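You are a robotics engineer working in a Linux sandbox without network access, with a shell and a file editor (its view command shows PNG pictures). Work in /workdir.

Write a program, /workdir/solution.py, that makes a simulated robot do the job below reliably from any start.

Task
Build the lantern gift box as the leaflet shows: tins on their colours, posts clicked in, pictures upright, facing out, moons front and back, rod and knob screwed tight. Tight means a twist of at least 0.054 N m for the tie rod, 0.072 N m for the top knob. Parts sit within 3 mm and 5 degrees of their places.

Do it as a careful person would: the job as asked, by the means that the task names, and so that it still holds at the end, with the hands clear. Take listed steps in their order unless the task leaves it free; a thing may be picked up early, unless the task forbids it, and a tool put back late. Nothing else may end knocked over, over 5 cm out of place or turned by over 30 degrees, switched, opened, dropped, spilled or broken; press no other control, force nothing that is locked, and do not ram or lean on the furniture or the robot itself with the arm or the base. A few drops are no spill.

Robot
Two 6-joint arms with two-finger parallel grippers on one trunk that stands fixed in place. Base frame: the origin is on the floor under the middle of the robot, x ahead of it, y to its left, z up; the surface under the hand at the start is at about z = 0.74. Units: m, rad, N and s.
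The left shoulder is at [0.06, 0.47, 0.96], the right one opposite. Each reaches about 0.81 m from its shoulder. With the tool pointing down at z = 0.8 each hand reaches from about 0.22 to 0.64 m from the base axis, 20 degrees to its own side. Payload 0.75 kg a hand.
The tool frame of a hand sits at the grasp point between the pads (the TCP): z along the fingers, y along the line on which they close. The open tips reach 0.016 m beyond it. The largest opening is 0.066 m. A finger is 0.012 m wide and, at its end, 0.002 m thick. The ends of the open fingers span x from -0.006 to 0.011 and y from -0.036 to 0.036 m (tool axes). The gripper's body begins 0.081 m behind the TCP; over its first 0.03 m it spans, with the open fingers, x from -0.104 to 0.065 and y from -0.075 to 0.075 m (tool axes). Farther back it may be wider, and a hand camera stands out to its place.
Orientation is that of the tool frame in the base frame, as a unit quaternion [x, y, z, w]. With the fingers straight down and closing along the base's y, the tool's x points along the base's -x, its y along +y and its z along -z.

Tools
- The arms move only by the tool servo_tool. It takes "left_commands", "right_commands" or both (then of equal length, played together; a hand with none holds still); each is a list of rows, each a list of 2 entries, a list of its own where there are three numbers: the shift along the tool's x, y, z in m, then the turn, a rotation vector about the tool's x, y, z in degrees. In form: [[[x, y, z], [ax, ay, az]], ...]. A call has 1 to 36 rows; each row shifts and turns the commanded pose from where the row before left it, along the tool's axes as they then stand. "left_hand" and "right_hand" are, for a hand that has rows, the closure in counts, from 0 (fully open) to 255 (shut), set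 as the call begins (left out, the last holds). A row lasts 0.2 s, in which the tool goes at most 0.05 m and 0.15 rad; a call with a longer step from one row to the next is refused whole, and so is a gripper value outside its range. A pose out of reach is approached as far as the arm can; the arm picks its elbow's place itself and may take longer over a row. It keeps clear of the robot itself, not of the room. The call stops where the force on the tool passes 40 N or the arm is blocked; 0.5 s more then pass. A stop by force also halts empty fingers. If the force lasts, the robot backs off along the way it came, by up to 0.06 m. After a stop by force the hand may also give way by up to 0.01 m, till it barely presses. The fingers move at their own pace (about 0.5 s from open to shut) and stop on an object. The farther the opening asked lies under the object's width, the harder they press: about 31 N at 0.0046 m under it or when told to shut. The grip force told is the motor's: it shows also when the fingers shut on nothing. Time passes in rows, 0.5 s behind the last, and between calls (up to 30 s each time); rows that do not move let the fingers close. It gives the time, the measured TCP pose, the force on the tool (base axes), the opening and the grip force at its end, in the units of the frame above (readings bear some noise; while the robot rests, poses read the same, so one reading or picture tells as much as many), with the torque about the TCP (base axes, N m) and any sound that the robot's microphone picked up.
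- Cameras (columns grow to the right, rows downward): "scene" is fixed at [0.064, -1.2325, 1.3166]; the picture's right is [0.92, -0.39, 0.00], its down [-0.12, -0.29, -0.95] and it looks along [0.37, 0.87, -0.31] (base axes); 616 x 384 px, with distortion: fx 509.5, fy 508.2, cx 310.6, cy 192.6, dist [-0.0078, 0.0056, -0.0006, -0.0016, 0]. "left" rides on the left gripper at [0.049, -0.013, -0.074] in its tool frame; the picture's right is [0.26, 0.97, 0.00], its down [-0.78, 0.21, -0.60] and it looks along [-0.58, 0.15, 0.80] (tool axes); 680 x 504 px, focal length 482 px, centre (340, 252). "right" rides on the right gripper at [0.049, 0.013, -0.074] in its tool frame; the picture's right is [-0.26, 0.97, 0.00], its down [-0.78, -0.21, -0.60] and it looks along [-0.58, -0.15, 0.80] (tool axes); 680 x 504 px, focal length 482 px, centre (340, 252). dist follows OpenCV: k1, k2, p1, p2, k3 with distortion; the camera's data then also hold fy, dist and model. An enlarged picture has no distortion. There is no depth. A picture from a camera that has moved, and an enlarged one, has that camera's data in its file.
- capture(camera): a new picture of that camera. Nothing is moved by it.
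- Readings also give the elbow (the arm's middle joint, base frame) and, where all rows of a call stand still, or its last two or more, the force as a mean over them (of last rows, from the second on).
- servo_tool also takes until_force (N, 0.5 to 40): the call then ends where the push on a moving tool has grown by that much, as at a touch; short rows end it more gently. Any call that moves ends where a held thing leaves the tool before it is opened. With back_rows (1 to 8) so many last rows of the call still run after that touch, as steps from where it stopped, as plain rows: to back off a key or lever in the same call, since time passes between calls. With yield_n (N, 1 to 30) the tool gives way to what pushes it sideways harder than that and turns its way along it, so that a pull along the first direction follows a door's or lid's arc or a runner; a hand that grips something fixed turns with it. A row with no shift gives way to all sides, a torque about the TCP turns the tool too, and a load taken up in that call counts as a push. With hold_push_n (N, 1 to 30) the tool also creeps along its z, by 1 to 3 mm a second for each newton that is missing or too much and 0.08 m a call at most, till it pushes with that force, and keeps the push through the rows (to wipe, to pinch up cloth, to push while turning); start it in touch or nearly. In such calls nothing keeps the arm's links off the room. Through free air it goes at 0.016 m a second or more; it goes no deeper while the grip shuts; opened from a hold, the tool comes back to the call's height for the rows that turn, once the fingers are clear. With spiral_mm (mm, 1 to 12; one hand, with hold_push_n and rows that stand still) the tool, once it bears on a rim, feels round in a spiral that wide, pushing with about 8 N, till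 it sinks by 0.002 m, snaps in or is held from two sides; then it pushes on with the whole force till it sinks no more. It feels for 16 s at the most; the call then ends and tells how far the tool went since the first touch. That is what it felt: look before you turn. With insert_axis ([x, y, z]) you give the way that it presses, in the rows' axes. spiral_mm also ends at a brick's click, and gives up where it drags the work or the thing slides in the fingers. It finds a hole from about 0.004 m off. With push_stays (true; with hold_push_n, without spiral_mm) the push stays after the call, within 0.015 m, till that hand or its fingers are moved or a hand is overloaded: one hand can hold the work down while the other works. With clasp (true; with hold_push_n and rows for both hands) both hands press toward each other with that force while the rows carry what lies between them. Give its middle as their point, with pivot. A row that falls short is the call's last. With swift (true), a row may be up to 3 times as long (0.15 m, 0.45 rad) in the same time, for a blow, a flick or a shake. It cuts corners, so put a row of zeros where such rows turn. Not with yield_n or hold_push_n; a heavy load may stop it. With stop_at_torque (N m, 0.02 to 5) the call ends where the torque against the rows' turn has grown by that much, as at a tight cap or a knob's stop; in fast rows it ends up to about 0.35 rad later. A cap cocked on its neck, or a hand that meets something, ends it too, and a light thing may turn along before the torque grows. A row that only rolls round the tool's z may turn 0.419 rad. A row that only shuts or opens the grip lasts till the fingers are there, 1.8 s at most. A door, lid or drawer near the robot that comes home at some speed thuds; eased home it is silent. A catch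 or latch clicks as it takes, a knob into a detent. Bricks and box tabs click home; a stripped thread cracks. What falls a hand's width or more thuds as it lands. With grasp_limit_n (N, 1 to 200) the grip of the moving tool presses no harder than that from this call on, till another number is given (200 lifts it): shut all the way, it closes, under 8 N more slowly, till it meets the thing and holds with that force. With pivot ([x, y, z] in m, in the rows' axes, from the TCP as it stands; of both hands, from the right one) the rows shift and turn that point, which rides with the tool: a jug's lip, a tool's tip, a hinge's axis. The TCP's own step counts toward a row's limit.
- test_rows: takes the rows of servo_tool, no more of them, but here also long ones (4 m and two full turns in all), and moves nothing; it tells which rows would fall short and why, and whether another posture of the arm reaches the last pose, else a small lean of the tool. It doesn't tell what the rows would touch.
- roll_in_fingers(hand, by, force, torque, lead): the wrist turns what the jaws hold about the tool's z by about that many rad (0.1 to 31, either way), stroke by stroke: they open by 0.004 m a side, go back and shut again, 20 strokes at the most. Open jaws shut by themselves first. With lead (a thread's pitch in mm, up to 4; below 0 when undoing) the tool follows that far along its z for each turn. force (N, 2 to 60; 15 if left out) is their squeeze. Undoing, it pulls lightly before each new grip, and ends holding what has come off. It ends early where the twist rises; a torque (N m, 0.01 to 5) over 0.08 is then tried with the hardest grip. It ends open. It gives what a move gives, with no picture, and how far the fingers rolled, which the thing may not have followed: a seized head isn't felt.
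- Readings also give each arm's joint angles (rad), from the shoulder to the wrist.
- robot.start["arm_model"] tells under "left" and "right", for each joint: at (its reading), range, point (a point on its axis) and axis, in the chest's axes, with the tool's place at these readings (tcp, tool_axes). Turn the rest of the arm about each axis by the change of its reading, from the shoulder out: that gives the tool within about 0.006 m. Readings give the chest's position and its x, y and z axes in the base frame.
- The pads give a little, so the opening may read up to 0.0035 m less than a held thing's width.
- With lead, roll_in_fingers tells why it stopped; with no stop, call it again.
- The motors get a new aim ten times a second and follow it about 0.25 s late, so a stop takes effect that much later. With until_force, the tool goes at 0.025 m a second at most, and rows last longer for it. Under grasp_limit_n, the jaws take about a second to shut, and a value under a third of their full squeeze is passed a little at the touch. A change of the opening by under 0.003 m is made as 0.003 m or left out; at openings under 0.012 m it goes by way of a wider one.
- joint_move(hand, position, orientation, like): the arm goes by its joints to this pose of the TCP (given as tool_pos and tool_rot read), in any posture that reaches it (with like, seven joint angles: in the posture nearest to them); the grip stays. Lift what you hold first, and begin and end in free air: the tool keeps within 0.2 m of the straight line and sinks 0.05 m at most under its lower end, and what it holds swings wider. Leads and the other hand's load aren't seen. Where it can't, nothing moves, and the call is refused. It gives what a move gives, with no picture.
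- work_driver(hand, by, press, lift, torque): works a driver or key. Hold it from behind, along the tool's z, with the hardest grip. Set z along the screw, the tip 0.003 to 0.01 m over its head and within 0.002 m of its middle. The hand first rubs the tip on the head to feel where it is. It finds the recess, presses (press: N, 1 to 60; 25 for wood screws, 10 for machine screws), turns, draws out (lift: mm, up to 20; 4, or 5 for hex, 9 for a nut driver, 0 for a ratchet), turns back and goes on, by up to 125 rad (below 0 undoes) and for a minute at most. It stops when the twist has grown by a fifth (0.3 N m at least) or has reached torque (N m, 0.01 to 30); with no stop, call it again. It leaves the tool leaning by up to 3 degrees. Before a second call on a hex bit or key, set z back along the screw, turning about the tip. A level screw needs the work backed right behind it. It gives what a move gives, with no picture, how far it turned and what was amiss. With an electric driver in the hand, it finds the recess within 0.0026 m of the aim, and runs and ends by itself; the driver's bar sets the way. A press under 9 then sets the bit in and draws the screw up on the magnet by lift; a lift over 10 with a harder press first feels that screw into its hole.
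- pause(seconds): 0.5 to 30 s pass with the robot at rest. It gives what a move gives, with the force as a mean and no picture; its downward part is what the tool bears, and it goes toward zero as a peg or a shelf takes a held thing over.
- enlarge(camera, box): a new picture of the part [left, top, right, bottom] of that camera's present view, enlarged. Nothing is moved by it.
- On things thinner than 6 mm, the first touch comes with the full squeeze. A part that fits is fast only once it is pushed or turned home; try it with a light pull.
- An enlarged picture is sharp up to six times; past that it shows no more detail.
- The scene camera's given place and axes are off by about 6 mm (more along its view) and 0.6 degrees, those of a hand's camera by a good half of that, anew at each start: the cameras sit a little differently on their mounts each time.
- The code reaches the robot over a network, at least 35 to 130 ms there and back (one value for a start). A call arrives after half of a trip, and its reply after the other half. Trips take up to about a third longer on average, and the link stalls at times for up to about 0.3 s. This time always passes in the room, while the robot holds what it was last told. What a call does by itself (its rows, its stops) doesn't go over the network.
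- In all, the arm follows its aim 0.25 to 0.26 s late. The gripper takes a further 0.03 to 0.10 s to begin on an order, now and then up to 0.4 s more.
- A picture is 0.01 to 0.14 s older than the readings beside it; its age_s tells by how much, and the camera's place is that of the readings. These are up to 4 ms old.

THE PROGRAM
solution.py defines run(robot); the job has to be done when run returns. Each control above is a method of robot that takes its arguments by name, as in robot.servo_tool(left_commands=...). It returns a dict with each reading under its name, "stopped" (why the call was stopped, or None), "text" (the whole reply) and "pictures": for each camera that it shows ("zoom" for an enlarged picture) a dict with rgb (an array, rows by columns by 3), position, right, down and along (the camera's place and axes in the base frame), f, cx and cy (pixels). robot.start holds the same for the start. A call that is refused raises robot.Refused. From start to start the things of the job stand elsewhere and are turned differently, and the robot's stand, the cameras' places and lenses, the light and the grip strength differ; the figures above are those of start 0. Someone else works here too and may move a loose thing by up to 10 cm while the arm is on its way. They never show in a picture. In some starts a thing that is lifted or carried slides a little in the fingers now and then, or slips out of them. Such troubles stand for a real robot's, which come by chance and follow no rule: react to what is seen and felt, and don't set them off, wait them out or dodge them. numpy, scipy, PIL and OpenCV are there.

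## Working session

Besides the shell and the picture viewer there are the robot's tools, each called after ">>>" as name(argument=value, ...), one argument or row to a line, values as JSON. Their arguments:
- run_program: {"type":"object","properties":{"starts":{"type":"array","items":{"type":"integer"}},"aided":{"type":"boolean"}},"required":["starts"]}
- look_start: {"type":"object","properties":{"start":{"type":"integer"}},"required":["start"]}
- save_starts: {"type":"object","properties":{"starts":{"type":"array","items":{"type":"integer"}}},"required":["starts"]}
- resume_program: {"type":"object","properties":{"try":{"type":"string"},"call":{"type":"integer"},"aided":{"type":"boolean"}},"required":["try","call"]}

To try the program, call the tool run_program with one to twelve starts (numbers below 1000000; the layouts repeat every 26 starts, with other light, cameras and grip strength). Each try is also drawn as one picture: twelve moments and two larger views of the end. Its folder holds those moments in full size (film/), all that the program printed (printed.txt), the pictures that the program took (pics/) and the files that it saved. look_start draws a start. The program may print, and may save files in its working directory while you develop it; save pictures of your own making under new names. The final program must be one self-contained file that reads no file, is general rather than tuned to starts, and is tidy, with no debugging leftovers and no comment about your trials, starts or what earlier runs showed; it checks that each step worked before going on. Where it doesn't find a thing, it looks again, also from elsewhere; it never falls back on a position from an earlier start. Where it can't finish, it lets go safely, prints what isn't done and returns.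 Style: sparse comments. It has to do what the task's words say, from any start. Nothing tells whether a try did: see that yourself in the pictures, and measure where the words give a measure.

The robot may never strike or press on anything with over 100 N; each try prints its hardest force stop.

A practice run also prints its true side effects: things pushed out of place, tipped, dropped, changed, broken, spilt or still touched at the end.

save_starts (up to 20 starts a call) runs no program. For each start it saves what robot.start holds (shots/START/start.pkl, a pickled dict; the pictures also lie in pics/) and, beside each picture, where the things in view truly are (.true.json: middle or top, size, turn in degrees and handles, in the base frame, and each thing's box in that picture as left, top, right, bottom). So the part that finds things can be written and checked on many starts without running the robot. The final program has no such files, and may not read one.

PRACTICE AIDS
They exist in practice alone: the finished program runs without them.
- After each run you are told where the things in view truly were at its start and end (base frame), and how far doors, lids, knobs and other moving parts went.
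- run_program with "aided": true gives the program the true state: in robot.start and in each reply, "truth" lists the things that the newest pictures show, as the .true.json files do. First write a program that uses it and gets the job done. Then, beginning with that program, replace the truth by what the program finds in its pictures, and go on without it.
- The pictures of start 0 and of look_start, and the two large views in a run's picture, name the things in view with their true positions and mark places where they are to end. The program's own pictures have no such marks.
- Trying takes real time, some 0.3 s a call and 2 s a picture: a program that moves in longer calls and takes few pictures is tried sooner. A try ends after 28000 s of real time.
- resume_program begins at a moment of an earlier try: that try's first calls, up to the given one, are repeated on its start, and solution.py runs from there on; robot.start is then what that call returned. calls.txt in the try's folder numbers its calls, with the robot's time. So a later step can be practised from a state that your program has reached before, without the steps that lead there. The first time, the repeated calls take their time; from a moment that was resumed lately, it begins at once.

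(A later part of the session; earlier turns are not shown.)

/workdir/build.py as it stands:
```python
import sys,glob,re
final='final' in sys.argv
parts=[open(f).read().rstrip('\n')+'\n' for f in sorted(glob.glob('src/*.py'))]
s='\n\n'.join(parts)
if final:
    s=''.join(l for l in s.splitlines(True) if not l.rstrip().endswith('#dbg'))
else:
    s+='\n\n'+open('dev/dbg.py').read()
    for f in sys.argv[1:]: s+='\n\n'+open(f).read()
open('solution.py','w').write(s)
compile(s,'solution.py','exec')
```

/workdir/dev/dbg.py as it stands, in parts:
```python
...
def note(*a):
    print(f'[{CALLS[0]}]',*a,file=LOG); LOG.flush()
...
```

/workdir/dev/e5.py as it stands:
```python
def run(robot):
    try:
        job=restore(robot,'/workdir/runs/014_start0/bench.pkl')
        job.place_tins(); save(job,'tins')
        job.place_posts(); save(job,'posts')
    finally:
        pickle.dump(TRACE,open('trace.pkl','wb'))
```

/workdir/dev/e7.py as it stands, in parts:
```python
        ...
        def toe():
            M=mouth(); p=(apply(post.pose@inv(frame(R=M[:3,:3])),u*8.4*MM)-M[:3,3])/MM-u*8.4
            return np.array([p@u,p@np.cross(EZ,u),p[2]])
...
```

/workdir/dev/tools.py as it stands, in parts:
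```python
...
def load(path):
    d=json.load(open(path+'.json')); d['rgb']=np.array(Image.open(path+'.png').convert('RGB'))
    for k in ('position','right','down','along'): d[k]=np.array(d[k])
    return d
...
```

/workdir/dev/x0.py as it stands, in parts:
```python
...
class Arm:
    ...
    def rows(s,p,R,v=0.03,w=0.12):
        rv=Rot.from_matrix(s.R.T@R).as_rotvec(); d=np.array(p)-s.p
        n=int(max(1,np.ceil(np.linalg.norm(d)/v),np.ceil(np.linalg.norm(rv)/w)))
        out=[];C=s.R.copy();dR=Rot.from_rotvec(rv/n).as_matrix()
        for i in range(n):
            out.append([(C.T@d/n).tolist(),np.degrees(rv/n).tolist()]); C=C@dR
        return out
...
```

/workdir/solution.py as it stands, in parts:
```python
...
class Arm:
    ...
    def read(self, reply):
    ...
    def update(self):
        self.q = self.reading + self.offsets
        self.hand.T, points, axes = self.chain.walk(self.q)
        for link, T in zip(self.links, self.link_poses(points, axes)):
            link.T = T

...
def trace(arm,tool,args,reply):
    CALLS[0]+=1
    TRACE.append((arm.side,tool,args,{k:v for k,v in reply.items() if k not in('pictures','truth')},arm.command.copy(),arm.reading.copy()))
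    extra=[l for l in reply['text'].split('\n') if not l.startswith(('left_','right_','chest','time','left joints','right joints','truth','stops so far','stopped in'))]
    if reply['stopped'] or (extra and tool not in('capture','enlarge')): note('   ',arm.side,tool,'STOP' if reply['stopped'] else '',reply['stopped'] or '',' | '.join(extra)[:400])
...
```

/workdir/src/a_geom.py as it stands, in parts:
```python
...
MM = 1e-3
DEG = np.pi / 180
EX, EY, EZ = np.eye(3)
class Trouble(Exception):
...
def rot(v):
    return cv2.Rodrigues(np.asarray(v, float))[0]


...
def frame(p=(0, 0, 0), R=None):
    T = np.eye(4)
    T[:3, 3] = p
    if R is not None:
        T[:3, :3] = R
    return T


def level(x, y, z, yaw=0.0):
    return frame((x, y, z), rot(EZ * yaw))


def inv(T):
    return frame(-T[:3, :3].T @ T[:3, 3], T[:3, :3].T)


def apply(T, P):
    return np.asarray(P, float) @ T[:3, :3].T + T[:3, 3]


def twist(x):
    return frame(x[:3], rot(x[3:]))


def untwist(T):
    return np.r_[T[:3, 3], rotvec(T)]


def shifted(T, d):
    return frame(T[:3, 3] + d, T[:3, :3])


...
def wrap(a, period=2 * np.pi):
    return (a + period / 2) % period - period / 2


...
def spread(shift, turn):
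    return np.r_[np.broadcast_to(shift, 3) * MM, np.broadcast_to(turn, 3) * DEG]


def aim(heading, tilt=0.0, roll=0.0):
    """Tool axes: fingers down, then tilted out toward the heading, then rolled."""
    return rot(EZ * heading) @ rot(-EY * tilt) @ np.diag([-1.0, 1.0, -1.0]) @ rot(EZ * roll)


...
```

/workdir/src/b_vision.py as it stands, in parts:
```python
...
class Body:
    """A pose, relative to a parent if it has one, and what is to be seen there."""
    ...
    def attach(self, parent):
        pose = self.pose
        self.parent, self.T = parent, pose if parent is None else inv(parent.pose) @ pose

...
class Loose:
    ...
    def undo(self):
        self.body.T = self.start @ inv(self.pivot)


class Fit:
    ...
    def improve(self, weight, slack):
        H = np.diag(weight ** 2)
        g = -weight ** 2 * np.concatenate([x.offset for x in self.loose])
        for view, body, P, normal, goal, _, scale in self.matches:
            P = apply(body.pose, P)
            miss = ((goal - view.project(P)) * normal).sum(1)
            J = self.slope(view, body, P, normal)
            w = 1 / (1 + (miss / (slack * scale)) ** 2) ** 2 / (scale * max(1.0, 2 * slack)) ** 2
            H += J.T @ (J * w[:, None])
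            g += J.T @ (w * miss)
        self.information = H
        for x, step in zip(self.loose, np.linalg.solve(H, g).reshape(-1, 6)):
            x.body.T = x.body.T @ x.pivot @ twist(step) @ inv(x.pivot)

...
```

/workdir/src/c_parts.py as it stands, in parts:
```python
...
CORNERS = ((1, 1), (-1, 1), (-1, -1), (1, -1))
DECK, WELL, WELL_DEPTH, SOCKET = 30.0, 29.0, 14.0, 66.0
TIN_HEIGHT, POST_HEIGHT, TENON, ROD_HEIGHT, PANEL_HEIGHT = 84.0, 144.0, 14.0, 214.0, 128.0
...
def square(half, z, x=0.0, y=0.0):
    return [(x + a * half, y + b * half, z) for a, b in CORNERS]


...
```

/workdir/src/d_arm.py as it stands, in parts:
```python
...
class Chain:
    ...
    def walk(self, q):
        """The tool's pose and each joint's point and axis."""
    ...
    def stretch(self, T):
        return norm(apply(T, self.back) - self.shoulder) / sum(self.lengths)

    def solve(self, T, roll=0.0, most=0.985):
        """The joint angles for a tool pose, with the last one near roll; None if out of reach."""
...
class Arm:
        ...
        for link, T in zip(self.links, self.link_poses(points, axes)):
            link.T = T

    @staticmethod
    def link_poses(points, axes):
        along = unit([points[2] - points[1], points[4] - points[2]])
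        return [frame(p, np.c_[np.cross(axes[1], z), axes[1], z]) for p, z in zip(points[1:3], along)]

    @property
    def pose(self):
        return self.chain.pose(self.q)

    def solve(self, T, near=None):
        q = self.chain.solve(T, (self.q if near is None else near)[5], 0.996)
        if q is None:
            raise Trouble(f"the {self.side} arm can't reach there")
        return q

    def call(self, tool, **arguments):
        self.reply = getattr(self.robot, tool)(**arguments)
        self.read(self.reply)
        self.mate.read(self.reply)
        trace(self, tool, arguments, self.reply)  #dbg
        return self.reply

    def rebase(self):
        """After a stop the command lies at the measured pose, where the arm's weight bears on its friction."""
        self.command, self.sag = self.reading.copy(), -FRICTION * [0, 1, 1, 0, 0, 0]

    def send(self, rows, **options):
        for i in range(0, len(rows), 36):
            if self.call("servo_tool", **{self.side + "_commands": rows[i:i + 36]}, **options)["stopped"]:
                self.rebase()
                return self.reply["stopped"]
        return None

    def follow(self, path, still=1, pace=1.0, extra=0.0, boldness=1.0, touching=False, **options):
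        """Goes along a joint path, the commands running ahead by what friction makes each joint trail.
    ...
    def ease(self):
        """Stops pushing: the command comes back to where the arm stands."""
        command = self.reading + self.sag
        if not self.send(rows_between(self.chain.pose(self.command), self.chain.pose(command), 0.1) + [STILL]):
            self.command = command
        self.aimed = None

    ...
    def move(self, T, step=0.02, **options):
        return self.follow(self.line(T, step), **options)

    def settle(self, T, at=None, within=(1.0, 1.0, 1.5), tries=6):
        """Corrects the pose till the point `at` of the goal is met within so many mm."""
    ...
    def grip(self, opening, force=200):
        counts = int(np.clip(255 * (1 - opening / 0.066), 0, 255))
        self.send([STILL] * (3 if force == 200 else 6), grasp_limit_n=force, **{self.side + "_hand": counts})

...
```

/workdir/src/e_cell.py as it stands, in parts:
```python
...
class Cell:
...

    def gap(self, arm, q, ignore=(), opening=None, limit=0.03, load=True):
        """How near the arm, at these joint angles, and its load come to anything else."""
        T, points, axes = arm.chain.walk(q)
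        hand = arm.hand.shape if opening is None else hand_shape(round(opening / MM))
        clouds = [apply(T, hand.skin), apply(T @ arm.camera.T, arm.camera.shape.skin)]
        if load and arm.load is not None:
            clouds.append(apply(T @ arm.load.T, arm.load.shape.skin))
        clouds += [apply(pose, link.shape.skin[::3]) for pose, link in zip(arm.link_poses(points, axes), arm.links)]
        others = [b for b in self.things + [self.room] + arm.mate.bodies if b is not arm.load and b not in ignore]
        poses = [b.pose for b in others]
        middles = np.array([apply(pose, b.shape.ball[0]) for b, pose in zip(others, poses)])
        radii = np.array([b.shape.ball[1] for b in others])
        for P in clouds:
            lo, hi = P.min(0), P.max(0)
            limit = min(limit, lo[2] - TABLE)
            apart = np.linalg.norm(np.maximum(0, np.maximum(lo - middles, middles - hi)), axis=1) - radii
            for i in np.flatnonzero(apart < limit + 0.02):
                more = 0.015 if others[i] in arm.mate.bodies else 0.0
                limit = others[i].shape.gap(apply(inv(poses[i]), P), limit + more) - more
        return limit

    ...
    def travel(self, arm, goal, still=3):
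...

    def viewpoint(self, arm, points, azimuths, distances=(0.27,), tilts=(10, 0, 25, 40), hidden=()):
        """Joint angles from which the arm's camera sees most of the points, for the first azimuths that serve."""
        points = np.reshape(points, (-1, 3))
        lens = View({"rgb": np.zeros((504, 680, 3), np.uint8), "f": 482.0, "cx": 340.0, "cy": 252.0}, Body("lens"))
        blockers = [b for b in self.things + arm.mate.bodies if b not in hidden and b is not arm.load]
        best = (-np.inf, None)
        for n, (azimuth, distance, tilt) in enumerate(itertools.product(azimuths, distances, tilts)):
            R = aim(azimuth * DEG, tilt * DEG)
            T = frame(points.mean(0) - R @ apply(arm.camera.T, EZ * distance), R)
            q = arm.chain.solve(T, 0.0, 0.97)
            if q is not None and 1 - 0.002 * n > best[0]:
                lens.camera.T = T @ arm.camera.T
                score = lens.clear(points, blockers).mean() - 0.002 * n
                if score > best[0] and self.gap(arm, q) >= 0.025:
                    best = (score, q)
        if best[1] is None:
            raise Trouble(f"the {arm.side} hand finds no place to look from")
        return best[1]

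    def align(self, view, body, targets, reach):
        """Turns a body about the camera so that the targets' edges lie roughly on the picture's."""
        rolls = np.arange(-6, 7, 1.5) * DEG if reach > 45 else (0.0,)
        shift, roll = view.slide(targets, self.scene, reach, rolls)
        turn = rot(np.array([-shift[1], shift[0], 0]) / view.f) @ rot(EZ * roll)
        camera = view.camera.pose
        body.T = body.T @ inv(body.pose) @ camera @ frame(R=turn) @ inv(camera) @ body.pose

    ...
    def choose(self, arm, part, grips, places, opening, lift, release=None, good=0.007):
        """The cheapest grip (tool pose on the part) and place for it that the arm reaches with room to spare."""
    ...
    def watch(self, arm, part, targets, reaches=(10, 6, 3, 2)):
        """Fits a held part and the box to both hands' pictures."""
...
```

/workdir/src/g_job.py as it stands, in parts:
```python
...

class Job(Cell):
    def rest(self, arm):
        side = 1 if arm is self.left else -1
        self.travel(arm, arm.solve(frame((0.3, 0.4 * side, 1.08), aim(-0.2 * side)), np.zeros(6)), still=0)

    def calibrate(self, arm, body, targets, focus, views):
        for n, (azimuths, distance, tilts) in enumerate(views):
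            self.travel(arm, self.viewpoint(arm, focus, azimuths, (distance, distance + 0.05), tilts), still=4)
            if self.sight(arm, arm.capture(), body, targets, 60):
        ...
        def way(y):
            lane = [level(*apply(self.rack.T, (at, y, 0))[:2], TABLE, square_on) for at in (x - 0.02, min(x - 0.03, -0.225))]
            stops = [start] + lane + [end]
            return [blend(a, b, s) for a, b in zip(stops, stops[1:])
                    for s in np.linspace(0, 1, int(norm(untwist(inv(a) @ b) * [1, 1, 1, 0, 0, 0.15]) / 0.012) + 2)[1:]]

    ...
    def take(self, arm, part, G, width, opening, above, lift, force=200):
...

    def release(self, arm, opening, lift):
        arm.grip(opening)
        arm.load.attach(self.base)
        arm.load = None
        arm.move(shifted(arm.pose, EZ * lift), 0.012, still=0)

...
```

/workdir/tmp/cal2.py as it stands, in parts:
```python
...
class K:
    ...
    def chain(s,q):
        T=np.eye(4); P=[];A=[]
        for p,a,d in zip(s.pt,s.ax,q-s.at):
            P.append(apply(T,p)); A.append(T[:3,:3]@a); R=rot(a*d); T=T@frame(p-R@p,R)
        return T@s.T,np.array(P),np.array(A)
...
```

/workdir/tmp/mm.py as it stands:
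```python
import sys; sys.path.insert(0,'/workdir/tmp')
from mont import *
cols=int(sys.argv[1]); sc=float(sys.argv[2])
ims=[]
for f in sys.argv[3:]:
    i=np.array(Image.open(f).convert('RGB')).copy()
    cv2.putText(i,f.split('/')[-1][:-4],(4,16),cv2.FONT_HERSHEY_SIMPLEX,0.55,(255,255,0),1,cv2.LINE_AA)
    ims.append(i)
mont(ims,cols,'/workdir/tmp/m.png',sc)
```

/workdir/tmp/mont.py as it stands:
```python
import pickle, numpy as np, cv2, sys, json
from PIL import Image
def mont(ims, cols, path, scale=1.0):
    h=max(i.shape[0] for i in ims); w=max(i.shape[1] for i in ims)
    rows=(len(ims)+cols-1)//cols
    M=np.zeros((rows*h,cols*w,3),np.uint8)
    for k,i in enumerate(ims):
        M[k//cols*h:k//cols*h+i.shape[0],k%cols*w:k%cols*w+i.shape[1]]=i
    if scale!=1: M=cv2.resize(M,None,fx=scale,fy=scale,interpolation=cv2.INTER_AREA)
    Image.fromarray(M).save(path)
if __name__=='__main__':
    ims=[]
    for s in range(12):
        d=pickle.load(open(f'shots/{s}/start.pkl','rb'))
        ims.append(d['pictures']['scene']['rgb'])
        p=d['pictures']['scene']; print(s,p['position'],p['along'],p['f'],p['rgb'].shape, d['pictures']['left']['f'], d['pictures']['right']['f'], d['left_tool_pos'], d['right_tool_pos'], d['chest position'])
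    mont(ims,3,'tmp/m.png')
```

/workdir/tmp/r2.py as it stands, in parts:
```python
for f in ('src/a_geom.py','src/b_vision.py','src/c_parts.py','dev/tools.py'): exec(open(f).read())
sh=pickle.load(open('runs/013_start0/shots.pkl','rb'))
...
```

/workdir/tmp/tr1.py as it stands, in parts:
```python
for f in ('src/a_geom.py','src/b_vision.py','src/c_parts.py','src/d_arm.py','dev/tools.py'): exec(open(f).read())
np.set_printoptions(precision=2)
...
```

```bash
cd /workdir && sed 's/\[(.*)\]//' runs/019_start0/log.txt | grep -v settle | cut -c1-200
```

```text
[65] TRIAL [0.71 0.71 0.  ] 14
[69] hover [-4.73 -1.65  5.2 ]
[70]    go (-4.5, -2.5, 14) toe [-4.17 -1.34 -0.04] [ -1.83  -3.72   1.99 -10.26   9.57   0.03] [ 1.04 -0.39  2.12]
[71]    go (5, -3.6, 14) toe [ 1.06  0.02 -0.88] [  0.89   0.98   1.18 -10.18   9.87  -0.25] [-0.59 -0.67  2.43]
[72]    go (5, -5, 5.6000000000000005) toe [ 0.78 -0.01 -1.38] [ 0.57  0.6  -0.53 -4.41  3.84 -0.16] [-1.12  1.34 -2.21]
[73]    go (2, -7, 0) toe [ 0.81  0.08 -4.63] [ 0.5   0.64 -4.61 -0.13  0.06 -0.15] [-0.14 -1.17 -1.69]
[74]    eased [ 0.75 -0.05 -4.5 ] [ 0.55  0.51 -4.48 -0.16  0.05 -0.14] [-1.3  0.4 -1.6]
[76]    watch post  [ 0.13  0.02 -0.1   0.07 -0.42 -0.18] [ 0.18  0.43 -0.13 -0.02 -0.    0.01] doubt [0.1  0.15 0.39]
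[76]    seen [ 0.12  0.08 -4.34] [ 0.03  0.14 -4.27 -0.56  0.16  0.01]
[77] TRIAL [-0.71  0.71  0.  ] 14
[81] hover [-3.7   0.53  5.77]
[82]    go (-4.5, -2.5, 14) toe [-6.4   1.47 -0.66] [  3.3   -5.37   1.44 -10.29 -10.1    0.01] [-1.45  0.93  5.26]
[83]    go (5, -3.6, 14) toe [ 0.6   0.67 -2.34] [ -1.09   0.14  -0.22 -10.45 -10.2   -0.02] [ 5.74 -6.85 -2.47]
[84]    go (5, -5, 5.6000000000000005) toe [ 2.1   0.01 -2.89] [-1.54  1.51 -1.97 -4.5  -4.41 -0.1 ] [-3.5   4.19  1.03]
[85]    go (2, -7, 0) toe [ 1.47  0.27 -9.78] [-1.23  0.85 -9.79 -0.07  0.18  0.05] [ 5.04 -6.57 -1.8 ]
[86]    eased [ 1.44  0.09 -9.78] [-1.08  0.96 -9.79 -0.03  0.11  0.  ] [-1.9  2.1  0.6]
[88]    watch post  [ 0.12 -0.11  0.07 -0.48 -0.36  0.04] [-0.34 -0.23  0.21 -0.03 -0.03  0.19] doubt [0.1  0.17 0.45]
[88]    seen [ -0.07   0.03 -10.11] [  0.01  -0.09 -10.03  -0.37  -0.37  -0.2 ]
[89] TRIAL [-0.71 -0.71  0.  ] 14
[91]     left servo_tool   left hand out of reach, approached as far as the arm can: row 1 (row 1: the arm would meet the other arm; short by 0.004 m and 0.017 rad)
[92]     left servo_tool   left hand out of reach, approached as far as the arm can: row 1 (row 1: the arm would meet the other arm; short by 0.007 m and 0.017 rad)
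[93]     left servo_tool   left hand out of reach, approached as far as the arm can: row 1 (row 1: the arm would meet the other arm; short by 0.006 m and 0.017 rad)
[93] hover [-3.27  1.43  9.93]
[94]     left servo_tool   left hand out of reach, approached as far as the arm can: row 1 (row 1: the arm would meet the other arm; short by 0.008 m and 0.017 rad)
[94]    go (-4.5, -2.5, 14) toe [-3.21  1.46  9.93] [ 3.16  1.07 11.82  9.06 -9.31 -0.16] [-4.1  6.8  0.7]
[95]     left servo_tool   left hand out of reach, approached as far as the arm can: row 1 (row 1: the arm would meet the other arm; short by 0.005 m and 0.0 rad)
[95]    go (5, -3.6, 14) toe [-3.08  1.74 10.13] [ 3.27  0.78 12.02  9.01 -9.34 -0.17] [-2.6  6.7 -1.1]
[96]    go (5, -5, 5.6000000000000005) toe [-2.96  1.64  4.65] [ 3.28  0.87  5.31  3.56 -2.8  -0.42] [ 5.56 -8.9  -2.01]
[97]    go (2, -7, 0) toe [-5.2  -2.32  1.87] [ 2.1   5.25  1.7   0.12  1.75 -0.63] [-3.34  5.11 -0.43]
[98]    eased [-11.57  -8.19   6.43] [ 2.48 13.87  6.12  0.69  3.57 -0.99] [-2.1  2.3 -1.8]
[100]    watch post  [ 0.03 -0.01 -0.11  0.05  0.07 -0.02] [-0.02  0.18 -0.34  0.01 -0.02  0.03] doubt [0.11 0.12 0.33]
[100]    seen [-11.5   -8.4    6.82] [ 2.28 13.97  6.51  0.76  3.67 -1.  ]
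[101] TRIAL [ 0.71 -0.71  0.  ] 14
[105] hover [-5.45 -1.47  4.98]
[106]    go (-4.5, -2.5, 14) toe [-2.13 -0.84 -1.16] [-1.91  0.77  0.81  9.53  9.69 -0.18] [ 0.94 -1.46  4.85]
[107]    go (5, -3.6, 14) toe [ 2.92 -1.96 -4.26] [ 0.87 -3.64 -2.15 10.22 10.35  0.03] [-10.2   12.38   0.8 ]
[108]    go (5, -5, 5.6000000000000005) toe [ 4.22 -3.04 -4.86] [ 0.89 -5.14 -4.05  3.52  4.28 -0.22] [ 6.77 -9.06 -1.53]
[109]    go (2, -7, 0) toe [ 1.1  -2.64 -3.37] [-1.02 -2.58 -3.42 -1.07  0.59 -0.65] [-4.04  4.8   0.29]
[110]    eased [ 1.21 -2.77 -3.37] [-1.01 -2.72 -3.41 -1.37  0.93 -0.92] [ 4.7 -5.3 -1.2]
[112]    watch post  [-0.4   0.05  0.11  0.01  2.28 -0.04] [-0.24 -0.45  0.43  0.02  0.01  0.18] doubt [0.09 0.15 0.36]
[112]    seen [-0.19 -0.28 -4.13] [-0.22  0.04 -3.95  0.88  0.9  -1.09]
[113] TRIAL [0.71 0.71 0.  ] 9
[116] hover [-3.73  0.03  5.99]
[117]    go (-4.5, -2.5, 9) toe [-3.88 -0.12 -0.56] [-2.58 -2.77  0.74 -6.29  6.33  0.07] [0.3  1.6  6.44]
[118]    go (5, -3.6, 9) toe [-3.07 -0.61 -1.03] [-1.69 -2.49  0.37 -6.9   6.65 -0.31] [ 1.47 -3.66  8.06]
[119]    go (5, -5, 3.6) toe [-1.55 -1.39 -0.39] [-0.16 -2.    0.22 -3.22  2.71 -0.55] [-4.22  5.57  8.03]
[120]    go (2, -7, 0) toe [-1.21 -4.28  0.07] [ 2.11 -3.82  0.09 -1.02 -0.82 -0.58] [ 1.57 -2.98  1.07]
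[121]    eased [-2.6  -6.29  0.2 ] [ 2.54 -6.21  0.26 -1.59 -1.   -0.7 ] [ 4.9 -6.4  2.2]
[123]    watch post  [-0.04  0.23  0.04  1.2   0.52 -0.47] [-0.09 -0.47 -0.15 -0.01  0.01  0.  ] doubt [0.1  0.14 0.32]
[123]    seen [-2.97 -4.83  0.25] [ 1.27 -5.48  0.38 -1.05  0.21 -0.38]
[124] TRIAL [-0.71  0.71  0.  ] 9
[128] hover [-3.81 -0.61  4.29]
[129]    go (-4.5, -2.5, 9) toe [-6.79 -0.88 -0.62] [ 5.38 -4.07  0.72 -6.46 -6.54  0.35] [-0.16 -0.23  4.91]
[130]    go (5, -3.6, 9) toe [ 1.04  0.46 -1.7 ] [-1.1   0.53 -0.33 -6.72 -6.52  0.35] [ 5.68 -7.18 -1.92]
[131]    go (5, -5, 3.6) toe [ 1.27  0.24 -3.82] [-1.07  0.76 -3.18 -2.97 -3.2   0.16] [-4.15  4.74  1.1 ]
[132]    go (2, -7, 0) toe [ 1.12  0.46 -9.26] [-1.1   0.48 -9.31  0.64 -0.23  0.15] [ 3.66 -5.44 -0.9 ]
[133]    eased [ 0.76  0.36 -9.34] [-0.75  0.33 -9.36  0.78 -0.52  0.48] [-2.7  3.4  1.3]
[135]    watch post  [-0.02 -0.15 -0.4  -0.71 -0.21  0.31] [ 0.11  0.27  0.24 -0.03 -0.03  0.1 ] doubt [0.1  0.16 0.41]
[135]    seen [-0.05 -0.02 -9.22] [ 0.04 -0.   -9.15  0.6  -1.27  0.14]
[136] TRIAL [-0.71 -0.71  0.  ] 9
[138] hover [-4.87  0.35  7.4 ]
[139]    go (-4.5, -2.5, 9) toe [-4.35  0.23 -0.84] [ 3.16  2.86  0.48  6.52 -6.26  0.05] [-0.28 -0.21  5.42]
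[140]    go (5, -3.6, 9) toe [ 0.88  0.45 -1.66] [-0.38 -1.   -0.3   6.55 -6.6  -0.  ] [-2.13  6.27  2.29]
[141]    go (5, -5, 3.6) toe [ 1.78  1.16 -5.1 ] [-0.48 -2.04 -4.58  2.59 -2.37  0.27] [ 5.17 -7.62 -1.89]
[142]    go (2, -7, 0) toe [ 1.84  1.04 -6.98] [-0.58 -2.   -6.99  0.03  0.16  0.21] [ 3.34 -3.25  0.89]
[143]    eased [ 2.14  0.55 -6.96] [-1.18 -1.83 -6.97  0.12  0.24  0.53] [ 0.1  0.  -2. ]
[145]    watch post  [-1.65  0.08 -0.97 -0.86  2.75  0.07] [ 0.06 -0.08  0.01 -0.02  0.01 -0.21] doubt [0.2  0.38 0.84]
[145]    seen [ 0.23 -1.48 -6.78] [-1.25  1.51 -6.31  2.82 -0.65  0.77]
[146] TRIAL [ 0.71 -0.71  0.  ] 9
[147] hover [-2.88  1.41  8.84]
[148]    go (-4.5, -2.5, 9) toe [-4.76 -1.12  0.67] [-3.14  2.41  1.81  5.87  7.48 -1.75] [ 0.02 -0.98  2.36]
[149]    go (5, -3.6, 9) toe [ 1.3  -2.22 -0.3 ] [ 0.4  -2.64  0.92  6.22  8.   -2.01] [-8.06  9.69  1.86]
[150]    go (5, -5, 3.6) toe [ 2.77 -3.   -0.11] [ 0.83 -4.17  0.34  2.16  3.89 -2.11] [ 5.07 -6.47  1.53]
[151]    go (2, -7, 0) toe [ 0.6  -3.07 -0.55] [-0.75 -2.67 -0.67 -0.98  1.06 -2.23] [-4.6   4.03  1.21]
[152]    eased [ 0.43 -3.31 -0.38] [-1.05 -2.72 -0.48 -0.98  1.18 -2.19] [ 6.  -6.6 -1.7]
[154]    watch post  [-1.54 -0.09  0.3   0.02  0.74 -0.02] [-0.68 -0.15 -0.3  -0.02 -0.05  0.55] doubt [3.56 1.61 5.21]
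[154]    seen [  2.33 -94.59 -29.69] [-50.15 -58.92 -29.88  -0.08   1.22  -2.72]
```

```bash
cd /workdir && tail -3 runs/019_start0/log.txt | cut -c1-400; ls runs/019_start0 | tail -8; python tmp/mm.py 2 1 runs/019_start0/s0145_*.jpg runs/019_start0/s0154_*.jpg
```

```text
[152]    eased [ 0.43 -3.31 -0.38] [-1.05 -2.72 -0.48 -0.98  1.18 -2.19] [ 6.  -6.6 -1.7]
[154]    watch post [(2, 0.007067137809187279), (1, 0.003367003367003367), (358, 0.8774509803921569), (58, 0.34523809523809523)] [-1.54 -0.09  0.3   0.02  0.74 -0.02] [-0.68 -0.15 -0.3  -0.02 -0.05  0.55] doubt [3.56 1.61 5.21]
[154]    seen [  2.33 -94.59 -29.69] [-50.15 -58.92 -29.88  -0.08   1.22  -2.72]
s0135_11_watch.jpg
s0135_12_watch.jpg
s0145_13_watch.jpg
s0145_14_watch.jpg
s0154_15_watch.jpg
s0154_16_watch.jpg
solution.py
trace.pkl
```

View /workdir/tmp/m.png

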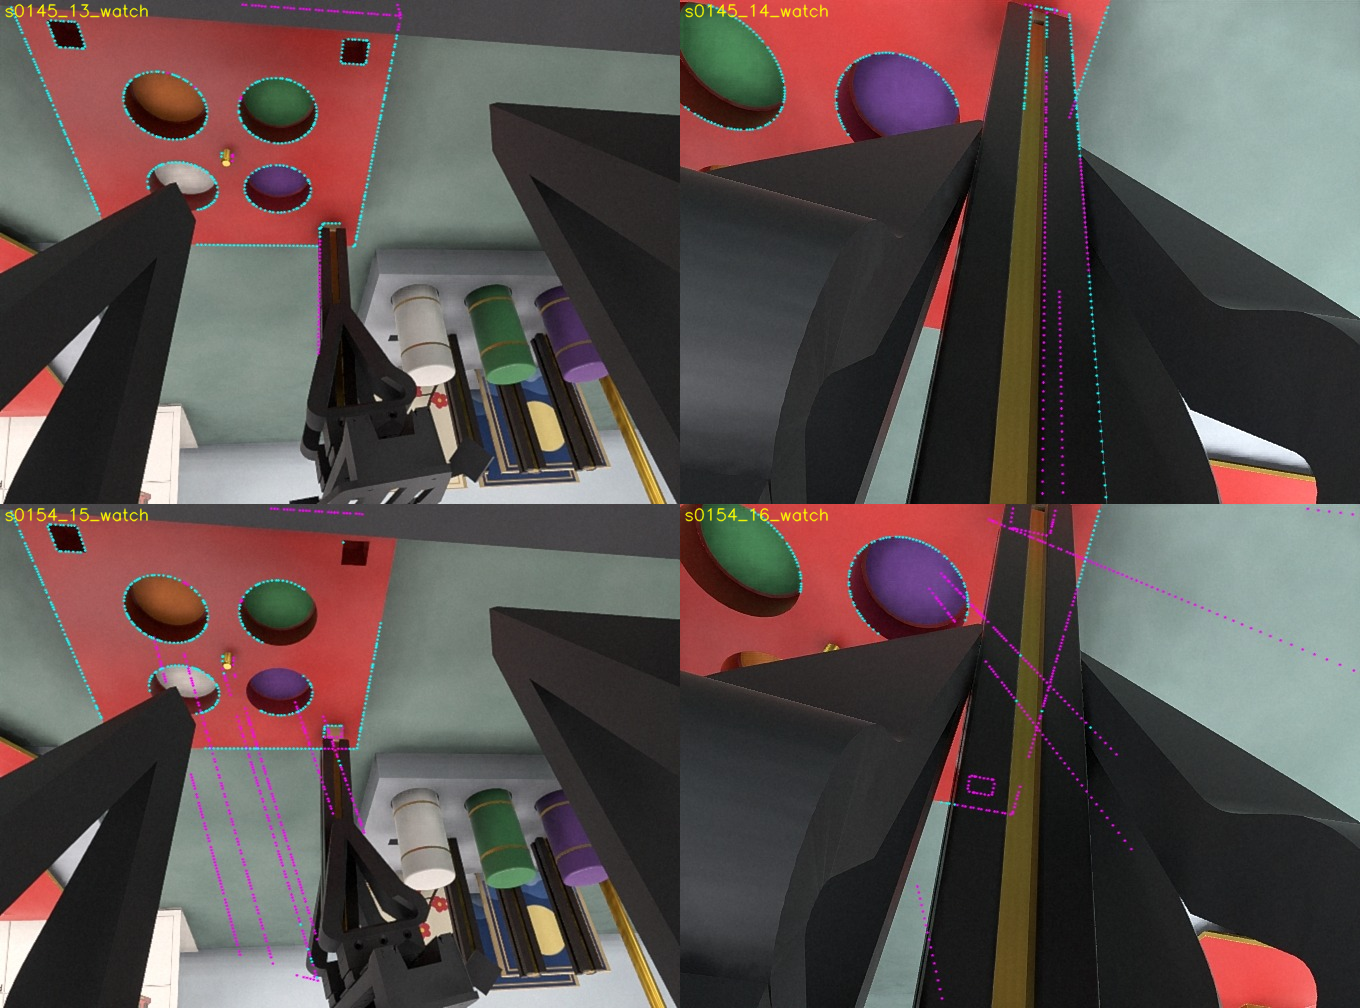

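```bash
cd /workdir && python - <<'E'
s=open('src/b_vision.py').read()
s=s.replace("x.body.T = x.body.T @ x.pivot @ twist(step) @ inv(x.pivot)","x.body.T = rigid(x.body.T @ x.pivot @ twist(step) @ inv(x.pivot))")
s=s.replace("self.parent, self.T = parent, pose if parent is None else inv(parent.pose) @ pose","self.parent, self.T = parent, rigid(pose if parent is None else inv(parent.pose) @ pose)")
s=s.replace("self.body.T = self.start @ inv(self.pivot)","self.body.T = rigid(self.start @ inv(self.pivot))")
open('src/b_vision.py','w').write(s)
s=open('src/a_geom.py').read()
s=s.replace('''def shifted(T, d):''','''def rigid(T):
    return twist(untwist(T))


def shifted(T, d):''')
open('src/a_geom.py','w').write(s)
s=open('src/e_cell.py').read()
s=s.replace("body.T = body.T @ inv(body.pose) @ camera @ frame(R=turn) @ inv(camera) @ body.pose","body.T = rigid(body.T @ inv(body.pose) @ camera @ frame(R=turn) @ inv(camera) @ body.pose)")
open('src/e_cell.py','w').write(s)
E
python build.py dev/aided.py dev/e7.py
cat > tmp/pre.py <<'E'
import runpy,sys,os
os.chdir('/workdir/tmp')
g=runpy.run_path('/workdir/solution.py'); globals().update(g)
import builtins; builtins.CLASSES=g
def unp(p):
    class U(pickle.Unpickler):
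        def persistent_load(s,p): return None
    return U(open('/workdir/runs/'+p,'rb')).load()[1]
E
cat > tmp/o2.py <<'E'
exec(open('/workdir/tmp/pre.py').read())
job=unp('017_start0/hover.pkl'); L,R=job.arms
from scipy.spatial import cKDTree
T=pickle.load(open('/workdir/runs/019_start0/trace.pkl','rb'))
for side,tool,args,r,c,rd in T[18:34]:
    L.read(r); R.read(r)
    out=[]
    for a in L.bodies:
        for b in R.bodies:
            A=apply(a.pose,a.shape.skin); B=apply(b.pose,b.shape.skin); d,i=cKDTree(B).query(A); k=d.argmin()
            out.append((round(d[k]*1000),a.name,b.name,(apply(inv(a.pose),A[k])*1000).round(),(apply(inv(b.pose),B[i[k]])*1000).round()))
    print('meet' in r['text'],min(out,key=lambda o:o[0]))
print(T[23][3]['text'])
E
python tmp/o2.py
```

```text
False (61, 'left link', 'right hand', array([ 32., -35., 228.]), array([-105.,   26.,  -86.]))
False (63, 'left link', 'right hand', array([ 32., -35., 228.]), array([-105.,   26.,  -90.]))
False (17, 'left link', 'right hand', array([ 32., -35., 228.]), array([-105.,   16., -104.]))
True (17, 'left link', 'right hand', array([ 32., -35., 228.]), array([-105.,   16., -104.]))
True (17, 'left link', 'right hand', array([ 32., -35., 223.]), array([-105.,   16., -104.]))
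True (17, 'left link', 'right hand', array([ 32., -35., 223.]), array([-105.,   16., -104.]))
True (17, 'left link', 'right hand', array([ 32., -35., 223.]), array([-105.,   16., -104.]))
True (17, 'left link', 'right hand', array([ 32., -35., 223.]), array([-105.,   16., -104.]))
False (49, 'left link', 'right hand', array([ 32., -35., 223.]), array([-105.,   26.,  -97.]))
False (72, 'left link', 'right hand', array([ 32., -35., 223.]), array([-105.,   26.,  -90.]))
False (81, 'left hand', 'right hand', array([ -24.,  -76., -103.]), array([-105.,  -26.,  -86.]))
False (70, 'left hand', 'right hand', array([ -24.,  -76., -103.]), array([-105.,  -26.,  -86.]))
False (71, 'left link', 'right hand', array([ 32., -35., 150.]), array([-105.,   26.,  -90.]))
False (68, 'left link', 'right hand', array([ 32., -35., 150.]), array([-105.,   26.,  -86.]))
False (67, 'left link', 'right hand', array([ 32., -35., 150.]), array([-105.,   26.,  -86.]))
False (68, 'left link', 'right hand', array([ 32., -35., 150.]), array([-105.,   26.,  -86.]))
time: 249.2
left_tool_pos: [0.3412, 0.049, 0.8729]
left_tool_rot: [0.696, 0.713, 0.086, 0.02]
left_wrist_force: [-3.9, 7.9, -0.5]
left_torque: [-0.1, 0.01, -0.1]
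left_opening: 0.017
left_grasp_force: 31.1
left_joint angles: [1.051, 0.623, 0.0, 1.285, -0.187, 1.246, -0.436]
left_elbow: [0.1709, 0.2761, 1.169]
left hand out of reach, approached as far as the arm can: row 1 (row 1: the arm would meet the other arm; short by 0.006 m and 0.017 rad)
right_tool_pos: [0.1618, 0.0357, 0.9296]
right_tool_rot: [-0.194, 0.971, 0.018, 0.14]
right_wrist_force: [-0.2, -1.2, -1.2]
right_torque: [0.06, -0.03, 0.04]
right_opening: 0.0655
right_grasp_force: 0.0
right_joint angles: [1.471, 0.511, 0.0, 1.297, -0.274, 1.225, 1.154]
right_elbow: [0.08, -0.2721, 1.1919]
left joints allow a turn about the tool's z of: [2.618, -3.491]
chest position: [-0.0, 0.0, 0.9601]
chest axes: [[1.0, 0.0, 0.0], [0.0, 1.0, 0.0], [0.0, 0.0, 1.0]]
```

```bash
cd /workdir && python - <<'E'
s=open('src/g_job.py').read()
a=s.index('    def release(self')
s=s[:a]+'''    def release(self, arm, goal, opening, lift):
        arm.ease()
        arm.grip(opening)
        arm.load.parent, arm.load.T = self.base, goal
        arm.load = None
        arm.move(shifted(arm.pose, EZ * lift), 0.015, still=0)

    def observe(self, arm, points, poses):
        """Puts the other hand's camera where it sees the points and stays out of the way of these poses."""
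        closing = np.arctan2(arm.pose[1, 1], arm.pose[0, 1]) / DEG
        side = 1 if arm is self.left else -1
        azimuths = sorted(range(20, 170, 20), key=lambda a: abs(wrap(side * a - closing, 180)) + 0.6 * abs(a - 90))
        ghosts = [body for T in poses for body in arm.ghost(arm.solve(T))]
        self.travel(arm.mate, self.viewpoint(arm.mate, points, side * np.array(azimuths), (0.27, 0.32, 0.38), (15, 25, 5), (arm.load,), ghosts), still=4)

    def ease_of(self, arm, poses, ignore=()):
        """Room and comfort of the arm at these poses; higher is better."""
        joints = [arm.chain.solve(T, 0.0, 0.98) for T in poses]
        if any(q is None for q in joints):
            return -np.inf
        return min(self.gap(arm, q, [*ignore, *arm.mate.bodies], limit=0.01) / MM - abs(q[3]) - 3 * arm.chain.stretch(T) for q, T in zip(joints, poses))

    def lead_in(self, arm, part, goal, depth, toes, lean, dip):
        """Dips a leaning part's lowest corner into its hole, draws it against the wall, and rights it there."""
        mouth = max((Mouth(arm, part, self.base, goal, toe, depth) for toe in toes),
                    key=lambda m: self.ease_of(arm, [m.tool(-4.5, 0, 25, 0, lean), m.tool(0, 0, 0, 0, lean)], [self.base]))
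        note("   lean toward", mouth.pose[:3, 0])  #dbg
        self.travel(arm, arm.solve(mouth.tool(-4.5, 0, 20, 0, lean), np.zeros(6)))
        hole = apply(self.base.pose @ goal, EZ * depth * MM)
        points = [hole + EZ * z + 0.008 * np.array([a, b, 0]) for a, b in CORNERS for z in (0.002, 0.02, 0.04)]
        self.observe(arm, points, [mouth.tool(5, 0, -3, 0, lean), mouth.tool(0, 0, -depth)])
        for attempt in range(5):
            self.watch(arm, part, [self.base])
            mouth.hover(-4.5, 0, 5, 0, lean)
            mouth.push(-4.5, 0, -dip + 0.3, 0, lean)
            for x in (5, 8, 11):
                if mouth.push(x, 0, -dip - 1.1, 0, lean)[0] > -1.5:
                    break
            mouth.push(x, 0, -dip - 3, 0, 0.2 * lean, wait=False)
            mouth.push(3, 0, -dip - 4, 0, -1.5, wait=False)
            if mouth.push(2, 0, -dip - 5)[2] < -2.5:
                return mouth
            arm.ease()
            arm.move(shifted(arm.pose, EZ * 0.012), 0.004, still=3)
        raise Trouble(f"the {part.name} doesn't go in")

    def place_tins(self):
        arm = self.left
        for tin, (a, b) in zip(self.tins, ((1, 1), (-1, -1), (-1, 1), (1, -1))):
            note("TIN", a, b)  #dbg
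            goal = frame(np.array([a * WELL, b * WELL, DECK - WELL_DEPTH]) * MM)
            grips = [(tilt, frame(EZ * (TIN_HEIGHT - 12) * MM, aim(heading * DEG, tilt * DEG))) for heading in (-60, -30, 0, 30) for tilt in (5, 15, 25)]
            places = [self.base.pose @ goal @ level(0, 0, 0, k * np.pi / 4) for k in range(8)]
            G, place = self.choose(arm, tin, grips, places, 0.056, (0.04, 0.1), 0.05)
            self.take(arm, tin, G, 0.04, 0.056, 0.04, 0.04)
            goal = inv(self.base.pose) @ place
            mouth = self.lead_in(arm, tin, goal, WELL_DEPTH, [rot(EZ * k * np.pi / 4) @ (20, 0, 0) for k in range(8)], 10, 4)
            mouth.push(0, 0, -WELL_DEPTH - 2)
            self.release(arm, goal, 0.05, 0.05)

    def place_posts(self):
        arm = self.left
        corners = sorted(CORNERS, key=lambda c: -apply(self.base.pose, (*c, 0))[1])
        for post, (a, b) in zip(self.posts, corners):
            note("POST", a, b)  #dbg
            goal = frame(np.array([a * SOCKET, b * SOCKET, DECK - TENON]) * MM)
            grips = [(tilt + h / 3, frame(EZ * h * MM, aim(heading * DEG, tilt * DEG))) for heading in (-90, 0, 90) for tilt in (0, 5, 12, 20, 28) for h in (90, 110, 125)]
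            places = [self.base.pose @ goal @ level(0, 0, 0, k * np.pi / 2) for k in range(4)]
            G, place = self.choose(arm, post, grips, places, 0.034, (0.06, 0.08))
            self.take(arm, post, G, 0.018, 0.034, 0.17 - G[2, 3], 0.04)
            goal = inv(self.base.pose) @ place
            mouth = self.lead_in(arm, post, goal, TENON, square(5.9, 0), 15, 2.6)
            for z in (-12, -15, -17, -19, -21, -23, -25):
                mouth.push(0, 0, z)
                if "click" in arm.reply["text"]:
                    break
            self.watch(arm, post, [self.base])
            note("   seen", mouth.state)  #dbg
            self.release(arm, goal, 0.034, 0.17 - G[2, 3])
'''
s=s.replace('''class Job(Cell):''','''class Mouth:
    """Where a corner of a held part, its toe, enters a hole. Poses are mm and degrees from there, x toward the toe."""

    def __init__(self, arm, part, base, goal, toe, depth):
        self.arm, self.part, self.base = arm, part, base
        self.toe = level(*np.array(toe) * MM, np.arctan2(toe[1], toe[0]))
        self.entry = shifted(goal, EZ * depth * MM) @ self.toe
        self.last, self.path = None, []

    @property
    def pose(self):
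        return self.base.pose @ self.entry

    @property
    def state(self):
        return untwist(inv(self.pose) @ self.part.pose @ self.toe) / spread(1, 1)

    def tool(self, *x):
        return self.pose @ twist(np.r_[x, np.zeros(6 - len(x))] * spread(1, 1)) @ inv(self.part.T @ self.toe)

    def hover(self, *x):
        self.arm.move(self.tool(*x), 0.005, still=2)
        self.arm.settle(self.tool(*x), self.pose[:3, 3], (1.2, 1.2, 2), 3)
        self.last = self.state

    def push(self, *x, wait=True, step=3.0):
        """Steers the toe toward a pose, so that the arm's springs press it on whatever is in the way."""
        x = np.r_[x, np.zeros(6 - len(x))]
        n = int(np.abs(x - self.last).max() / step) + 1
        self.path += [self.arm.solve(self.tool(*(self.last + (x - self.last) * (k + 1) / n))) for k in range(n)]
        self.last = x
        if wait:
            path, self.path = self.path, []
            if self.arm.follow(path, still=1, touching=True):
                self.last = self.state
            note("      push", x, "->", self.state, self.arm.force)  #dbg
        return self.state


class Job(Cell):''')
open('src/g_job.py','w').write(s)
s=open('src/d_arm.py').read()
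s=s.replace('''    @property
    def pose(self):
        return self.chain.pose(self.q)
''','''    def ghost(self, q):
        """The arm's bodies as they would stand at other joint angles."""
        T, points, axes = self.chain.walk(q)
        return [Body("ghost", b.shape, P) for b, P in zip(self.bodies, [T, T @ self.camera.T] + self.link_poses(points, axes))]

    @property
    def pose(self):
        return self.chain.pose(self.q)
''')
s=s.replace('''            if self.call("servo_tool", **{self.side + "_commands": rows[i:i + 36]}, **options)["stopped"]:
                self.rebase()
                return self.reply["stopped"]
''','''            reply = self.call("servo_tool", **{self.side + "_commands": rows[i:i + 36]}, **options)
            if reply["stopped"] or "out of reach" in reply["text"]:
                self.rebase()
                return reply["stopped"] or "out of reach"
''')
open('src/d_arm.py','w').write(s)
s=open('src/e_cell.py').read()
s=s.replace("def gap(self, arm, q, ignore=(), opening=None, limit=0.03, load=True):","def gap(self, arm, q, ignore=(), opening=None, limit=0.03, load=True, ghosts=()):")
s=s.replace("others = [b for b in self.things + [self.room] + arm.mate.bodies if","others = [b for b in [*self.things, self.room, *arm.mate.bodies, *ghosts] if")
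s=s.replace("more = 0.015 if others[i] in arm.mate.bodies else 0.0","more = 0.015 if others[i] in arm.mate.bodies or others[i] in ghosts else 0.0")
s=s.replace("tilts=(10, 0, 25, 40), hidden=()):","tilts=(10, 0, 25, 40), hidden=(), ghosts=()):")
s=s.replace("self.gap(arm, q) >= 0.025:","self.gap(arm, q, ghosts=ghosts) >= 0.022:")
open('src/e_cell.py','w').write(s)
E
python build.py dev/aided.py dev/e5.py
```

```text
(no output)
```

>>> resume_program(
  try="014_start0",
  call=51,
)

```text
start 0: the program crashed; ended at 297 s after 70 calls; force stops 0; side effects: none; picture: runs/020_start0/film.png
truly, at the start (base frame, m): lantern base middle [0.548, -0.011, 0.76], turned -102.0 degrees; tea tin middle [0.447, 0.213, 0.799], turned -90.0 degrees; tea tin middle [0.447, 0.349, 0.799], turned -90.0 degrees; tea tin middle [0.447, 0.145, 0.799], turned -90.0 degrees; tea tin middle [0.447, 0.281, 0.799], turned -90.0 degrees; moon panel middle [0.602, 0.316, 0.815], turned -90.0 degrees; blossom panel middle [0.602, 0.18, 0.815], turned -90.0 degrees; moon panel middle [0.665, 0.316, 0.815], turned -90.0 degrees; blossom panel middle [0.665, 0.18, 0.815], turned -90.0 degrees; large roof middle [0.635, -0.305, 0.775], turned -91.0 degrees; small roof middle [0.428, -0.205, 0.766], turned 127.0 degrees; corner post middle [0.522, 0.3, 0.825], turned -90.0 degrees; corner post middle [0.522, 0.248, 0.825], turned -90.0 degrees; corner post middle [0.522, 0.196, 0.825], turned -90.0 degrees; corner post middle [0.522, 0.144, 0.825], turned -90.0 degrees; tie rod middle [0.522, 0.352, 0.852], turned -90.0 degrees
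truly, at the end (base frame, m): lantern base middle [0.286, -0.006, 0.76], turned -90.0 degrees; tea tin middle [0.257, 0.023, 0.8], turned -134.0 degrees; tea tin middle [0.447, 0.349, 0.799], turned -90.0 degrees; tea tin middle [0.316, -0.035, 0.8], turned -134.0 degrees; tea tin middle [0.314, 0.023, 0.8], turned -134.0 degrees; moon panel middle [0.602, 0.316, 0.815], turned -90.0 degrees; blossom panel middle [0.602, 0.18, 0.815], turned -90.0 degrees; moon panel middle [0.665, 0.316, 0.815], turned -90.0 degrees; blossom panel middle [0.665, 0.18, 0.815], turned -90.0 degrees; large roof middle [0.635, -0.305, 0.775], turned -91.0 degrees; small roof middle [0.428, -0.205, 0.766], turned 127.0 degrees; corner post middle [0.522, 0.3, 0.825], turned -90.0 degrees; corner post middle [0.522, 0.248, 0.825], turned -90.0 degrees; corner post middle [0.522, 0.196, 0.825], turned -90.0 degrees; corner post middle [0.522, 0.144, 0.825], turned -90.0 degrees; tie rod middle [0.522, 0.352, 0.852], turned -90.0 degrees
Traceback (most recent call last):
  File "solution.py", line 1343, in run
    job.place_tins(); save(job,'tins')
    ~~~~~~~~~~~~~~^^
  File "solution.py", line 1232, in place_tins
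    G, place = self.choose(arm, tin, grips, places, 0.056, (0.04, 0.1), 0.05)
               ~~~~~~~~~~~^^^^^^^^^^^^^^^^^^^^^^^^^^^^^^^^^^^^^^^^^^^^^^^^^^^
  File "solution.py", line 1043, in choose
    raise Trouble(f"no way to take the {part.name}")
<run_path>.Trouble: no way to take the tin
```

```bash
cd /workdir && cat > tmp/lg.sh <<'E'
#!/bin/bash
# usage: lg.sh RUN [grep -v pattern]
sed -E 's/(\.[0-9]{2})[0-9]+/\1/g; s/  +/ /g' /workdir/runs/$1*/log.txt | grep -vE "${2:-^$}" | cut -c1-${W:-190}
E
chmod +x tmp/lg.sh; tmp/lg.sh 020 'settle|take |gripped|choose'
```

```text
[51] TIN 1 1
[57] lean toward [-0.71 0.71 -0. ]
[61] watch tin [(71, 0.86), (144, 0.81), (361, 0.63), (86, 1.0)] [ 0.52 0.25 -0.86 -0.06 -0.5 0.01] [ 0.61 -0.06 -0.08 0.03 -0.03 0.01] doubt [0.25 0.19 0.3 ]
[65] push [-4.5 0. -3.7 0. 10. 0. ] -> [-5.63 0.79 -3.13 0.11 10.07 -0.45] [ 0.6 -1.3 1.8]
[66] push [ 5. 0. -5.1 0. 10. 0. ] -> [ 1.76 -1.27 -4.92 -0.08 10.26 -0.27] [ 5.8 -10.9 -2.6]
[67] push [ 2. 0. -9. 0. 0. 0.] -> [ 2.15 -0.65 -13.04 -0.13 -0.31 -0.02] [ 6.9 -11.7 -1.4]
[68] push [ 0. 0. -16. 0. 0. 0.] -> [ -0.01 -0.52 -13.35 -0.3 -0.1 -0.42] [-6.2 10.2 4.8]
[71] TIN -1 -1
[83] lean toward [-0.71 0.71 -0. ]
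[87] watch tin [(56, 0.70), (134, 0.74), (160, 0.38), (199, 1.0)] [-0.78 -0.7 -1.28 0.08 -0.21 -0.02] [-0.81 -0. 0.5 -0.02 0.04 -0.05] doubt [0.15 0.19 0.15]
[91] push [-4.5 0. -3.7 0. 10. 0. ] -> [-4.49 -0.25 -4.45 0.07 9.83 0.09] [ 0.5 -1.3 0.8]
[92] push [ 5. 0. -5.1 0. 10. 0. ] -> [ 1.89 -0.97 -4.82 0.1 10.32 0.27] [ 4.5 -6.5 -3.1]
[93] push [ 2. 0. -9. 0. 0. 0.] -> [ 2.51 -0.84 -10.04 -0.27 -0.55 -0.01] [ 3.9 -6.1 -2.1]
[94] push [ 0. 0. -16. 0. 0. 0.] -> [ -0.91 0.51 -14.02 -0.07 -0. 0. ] [-4.6 8.7 5.1]
[97] TIN -1 1
[106] lean toward [-0. 1. 0.]
[110] watch tin [(81, 0.77), (140, 0.77), (398, 0.89), (171, 1.0)] [ 0.15 -0.14 -0.6 -0.15 -0.85 0.01] [ 0.05 0.06 0.01 0.06 -0.01 0.08] doubt [0.16 0.12 0.14]
[115] push [-4.5 0. -3.7 0. 10. 0. ] -> [-5.93 1.84 -1.92 0.32 9.96 -0.07] [-1.2 1.8 1.7]
[116] push [ 5. 0. -5.1 0. 10. 0. ] -> [-0.09 0.84 -2.32 -0. 10.58 0.29] [ 4. -8.6 -3.3]
[117] push [ 2. 0. -9. 0. 0. 0.] -> [-1.62 -0.23 -5.19 -0.34 0.41 0.02] [ 4. -8.4 -1.2]
[118] push [ 0. 0. -16. 0. 0. 0.] -> [ -1.75 -0.46 -13.81 -0.13 0.28 0.14] [-3.8 8.9 1.5]
[121] TIN 1 -1
```

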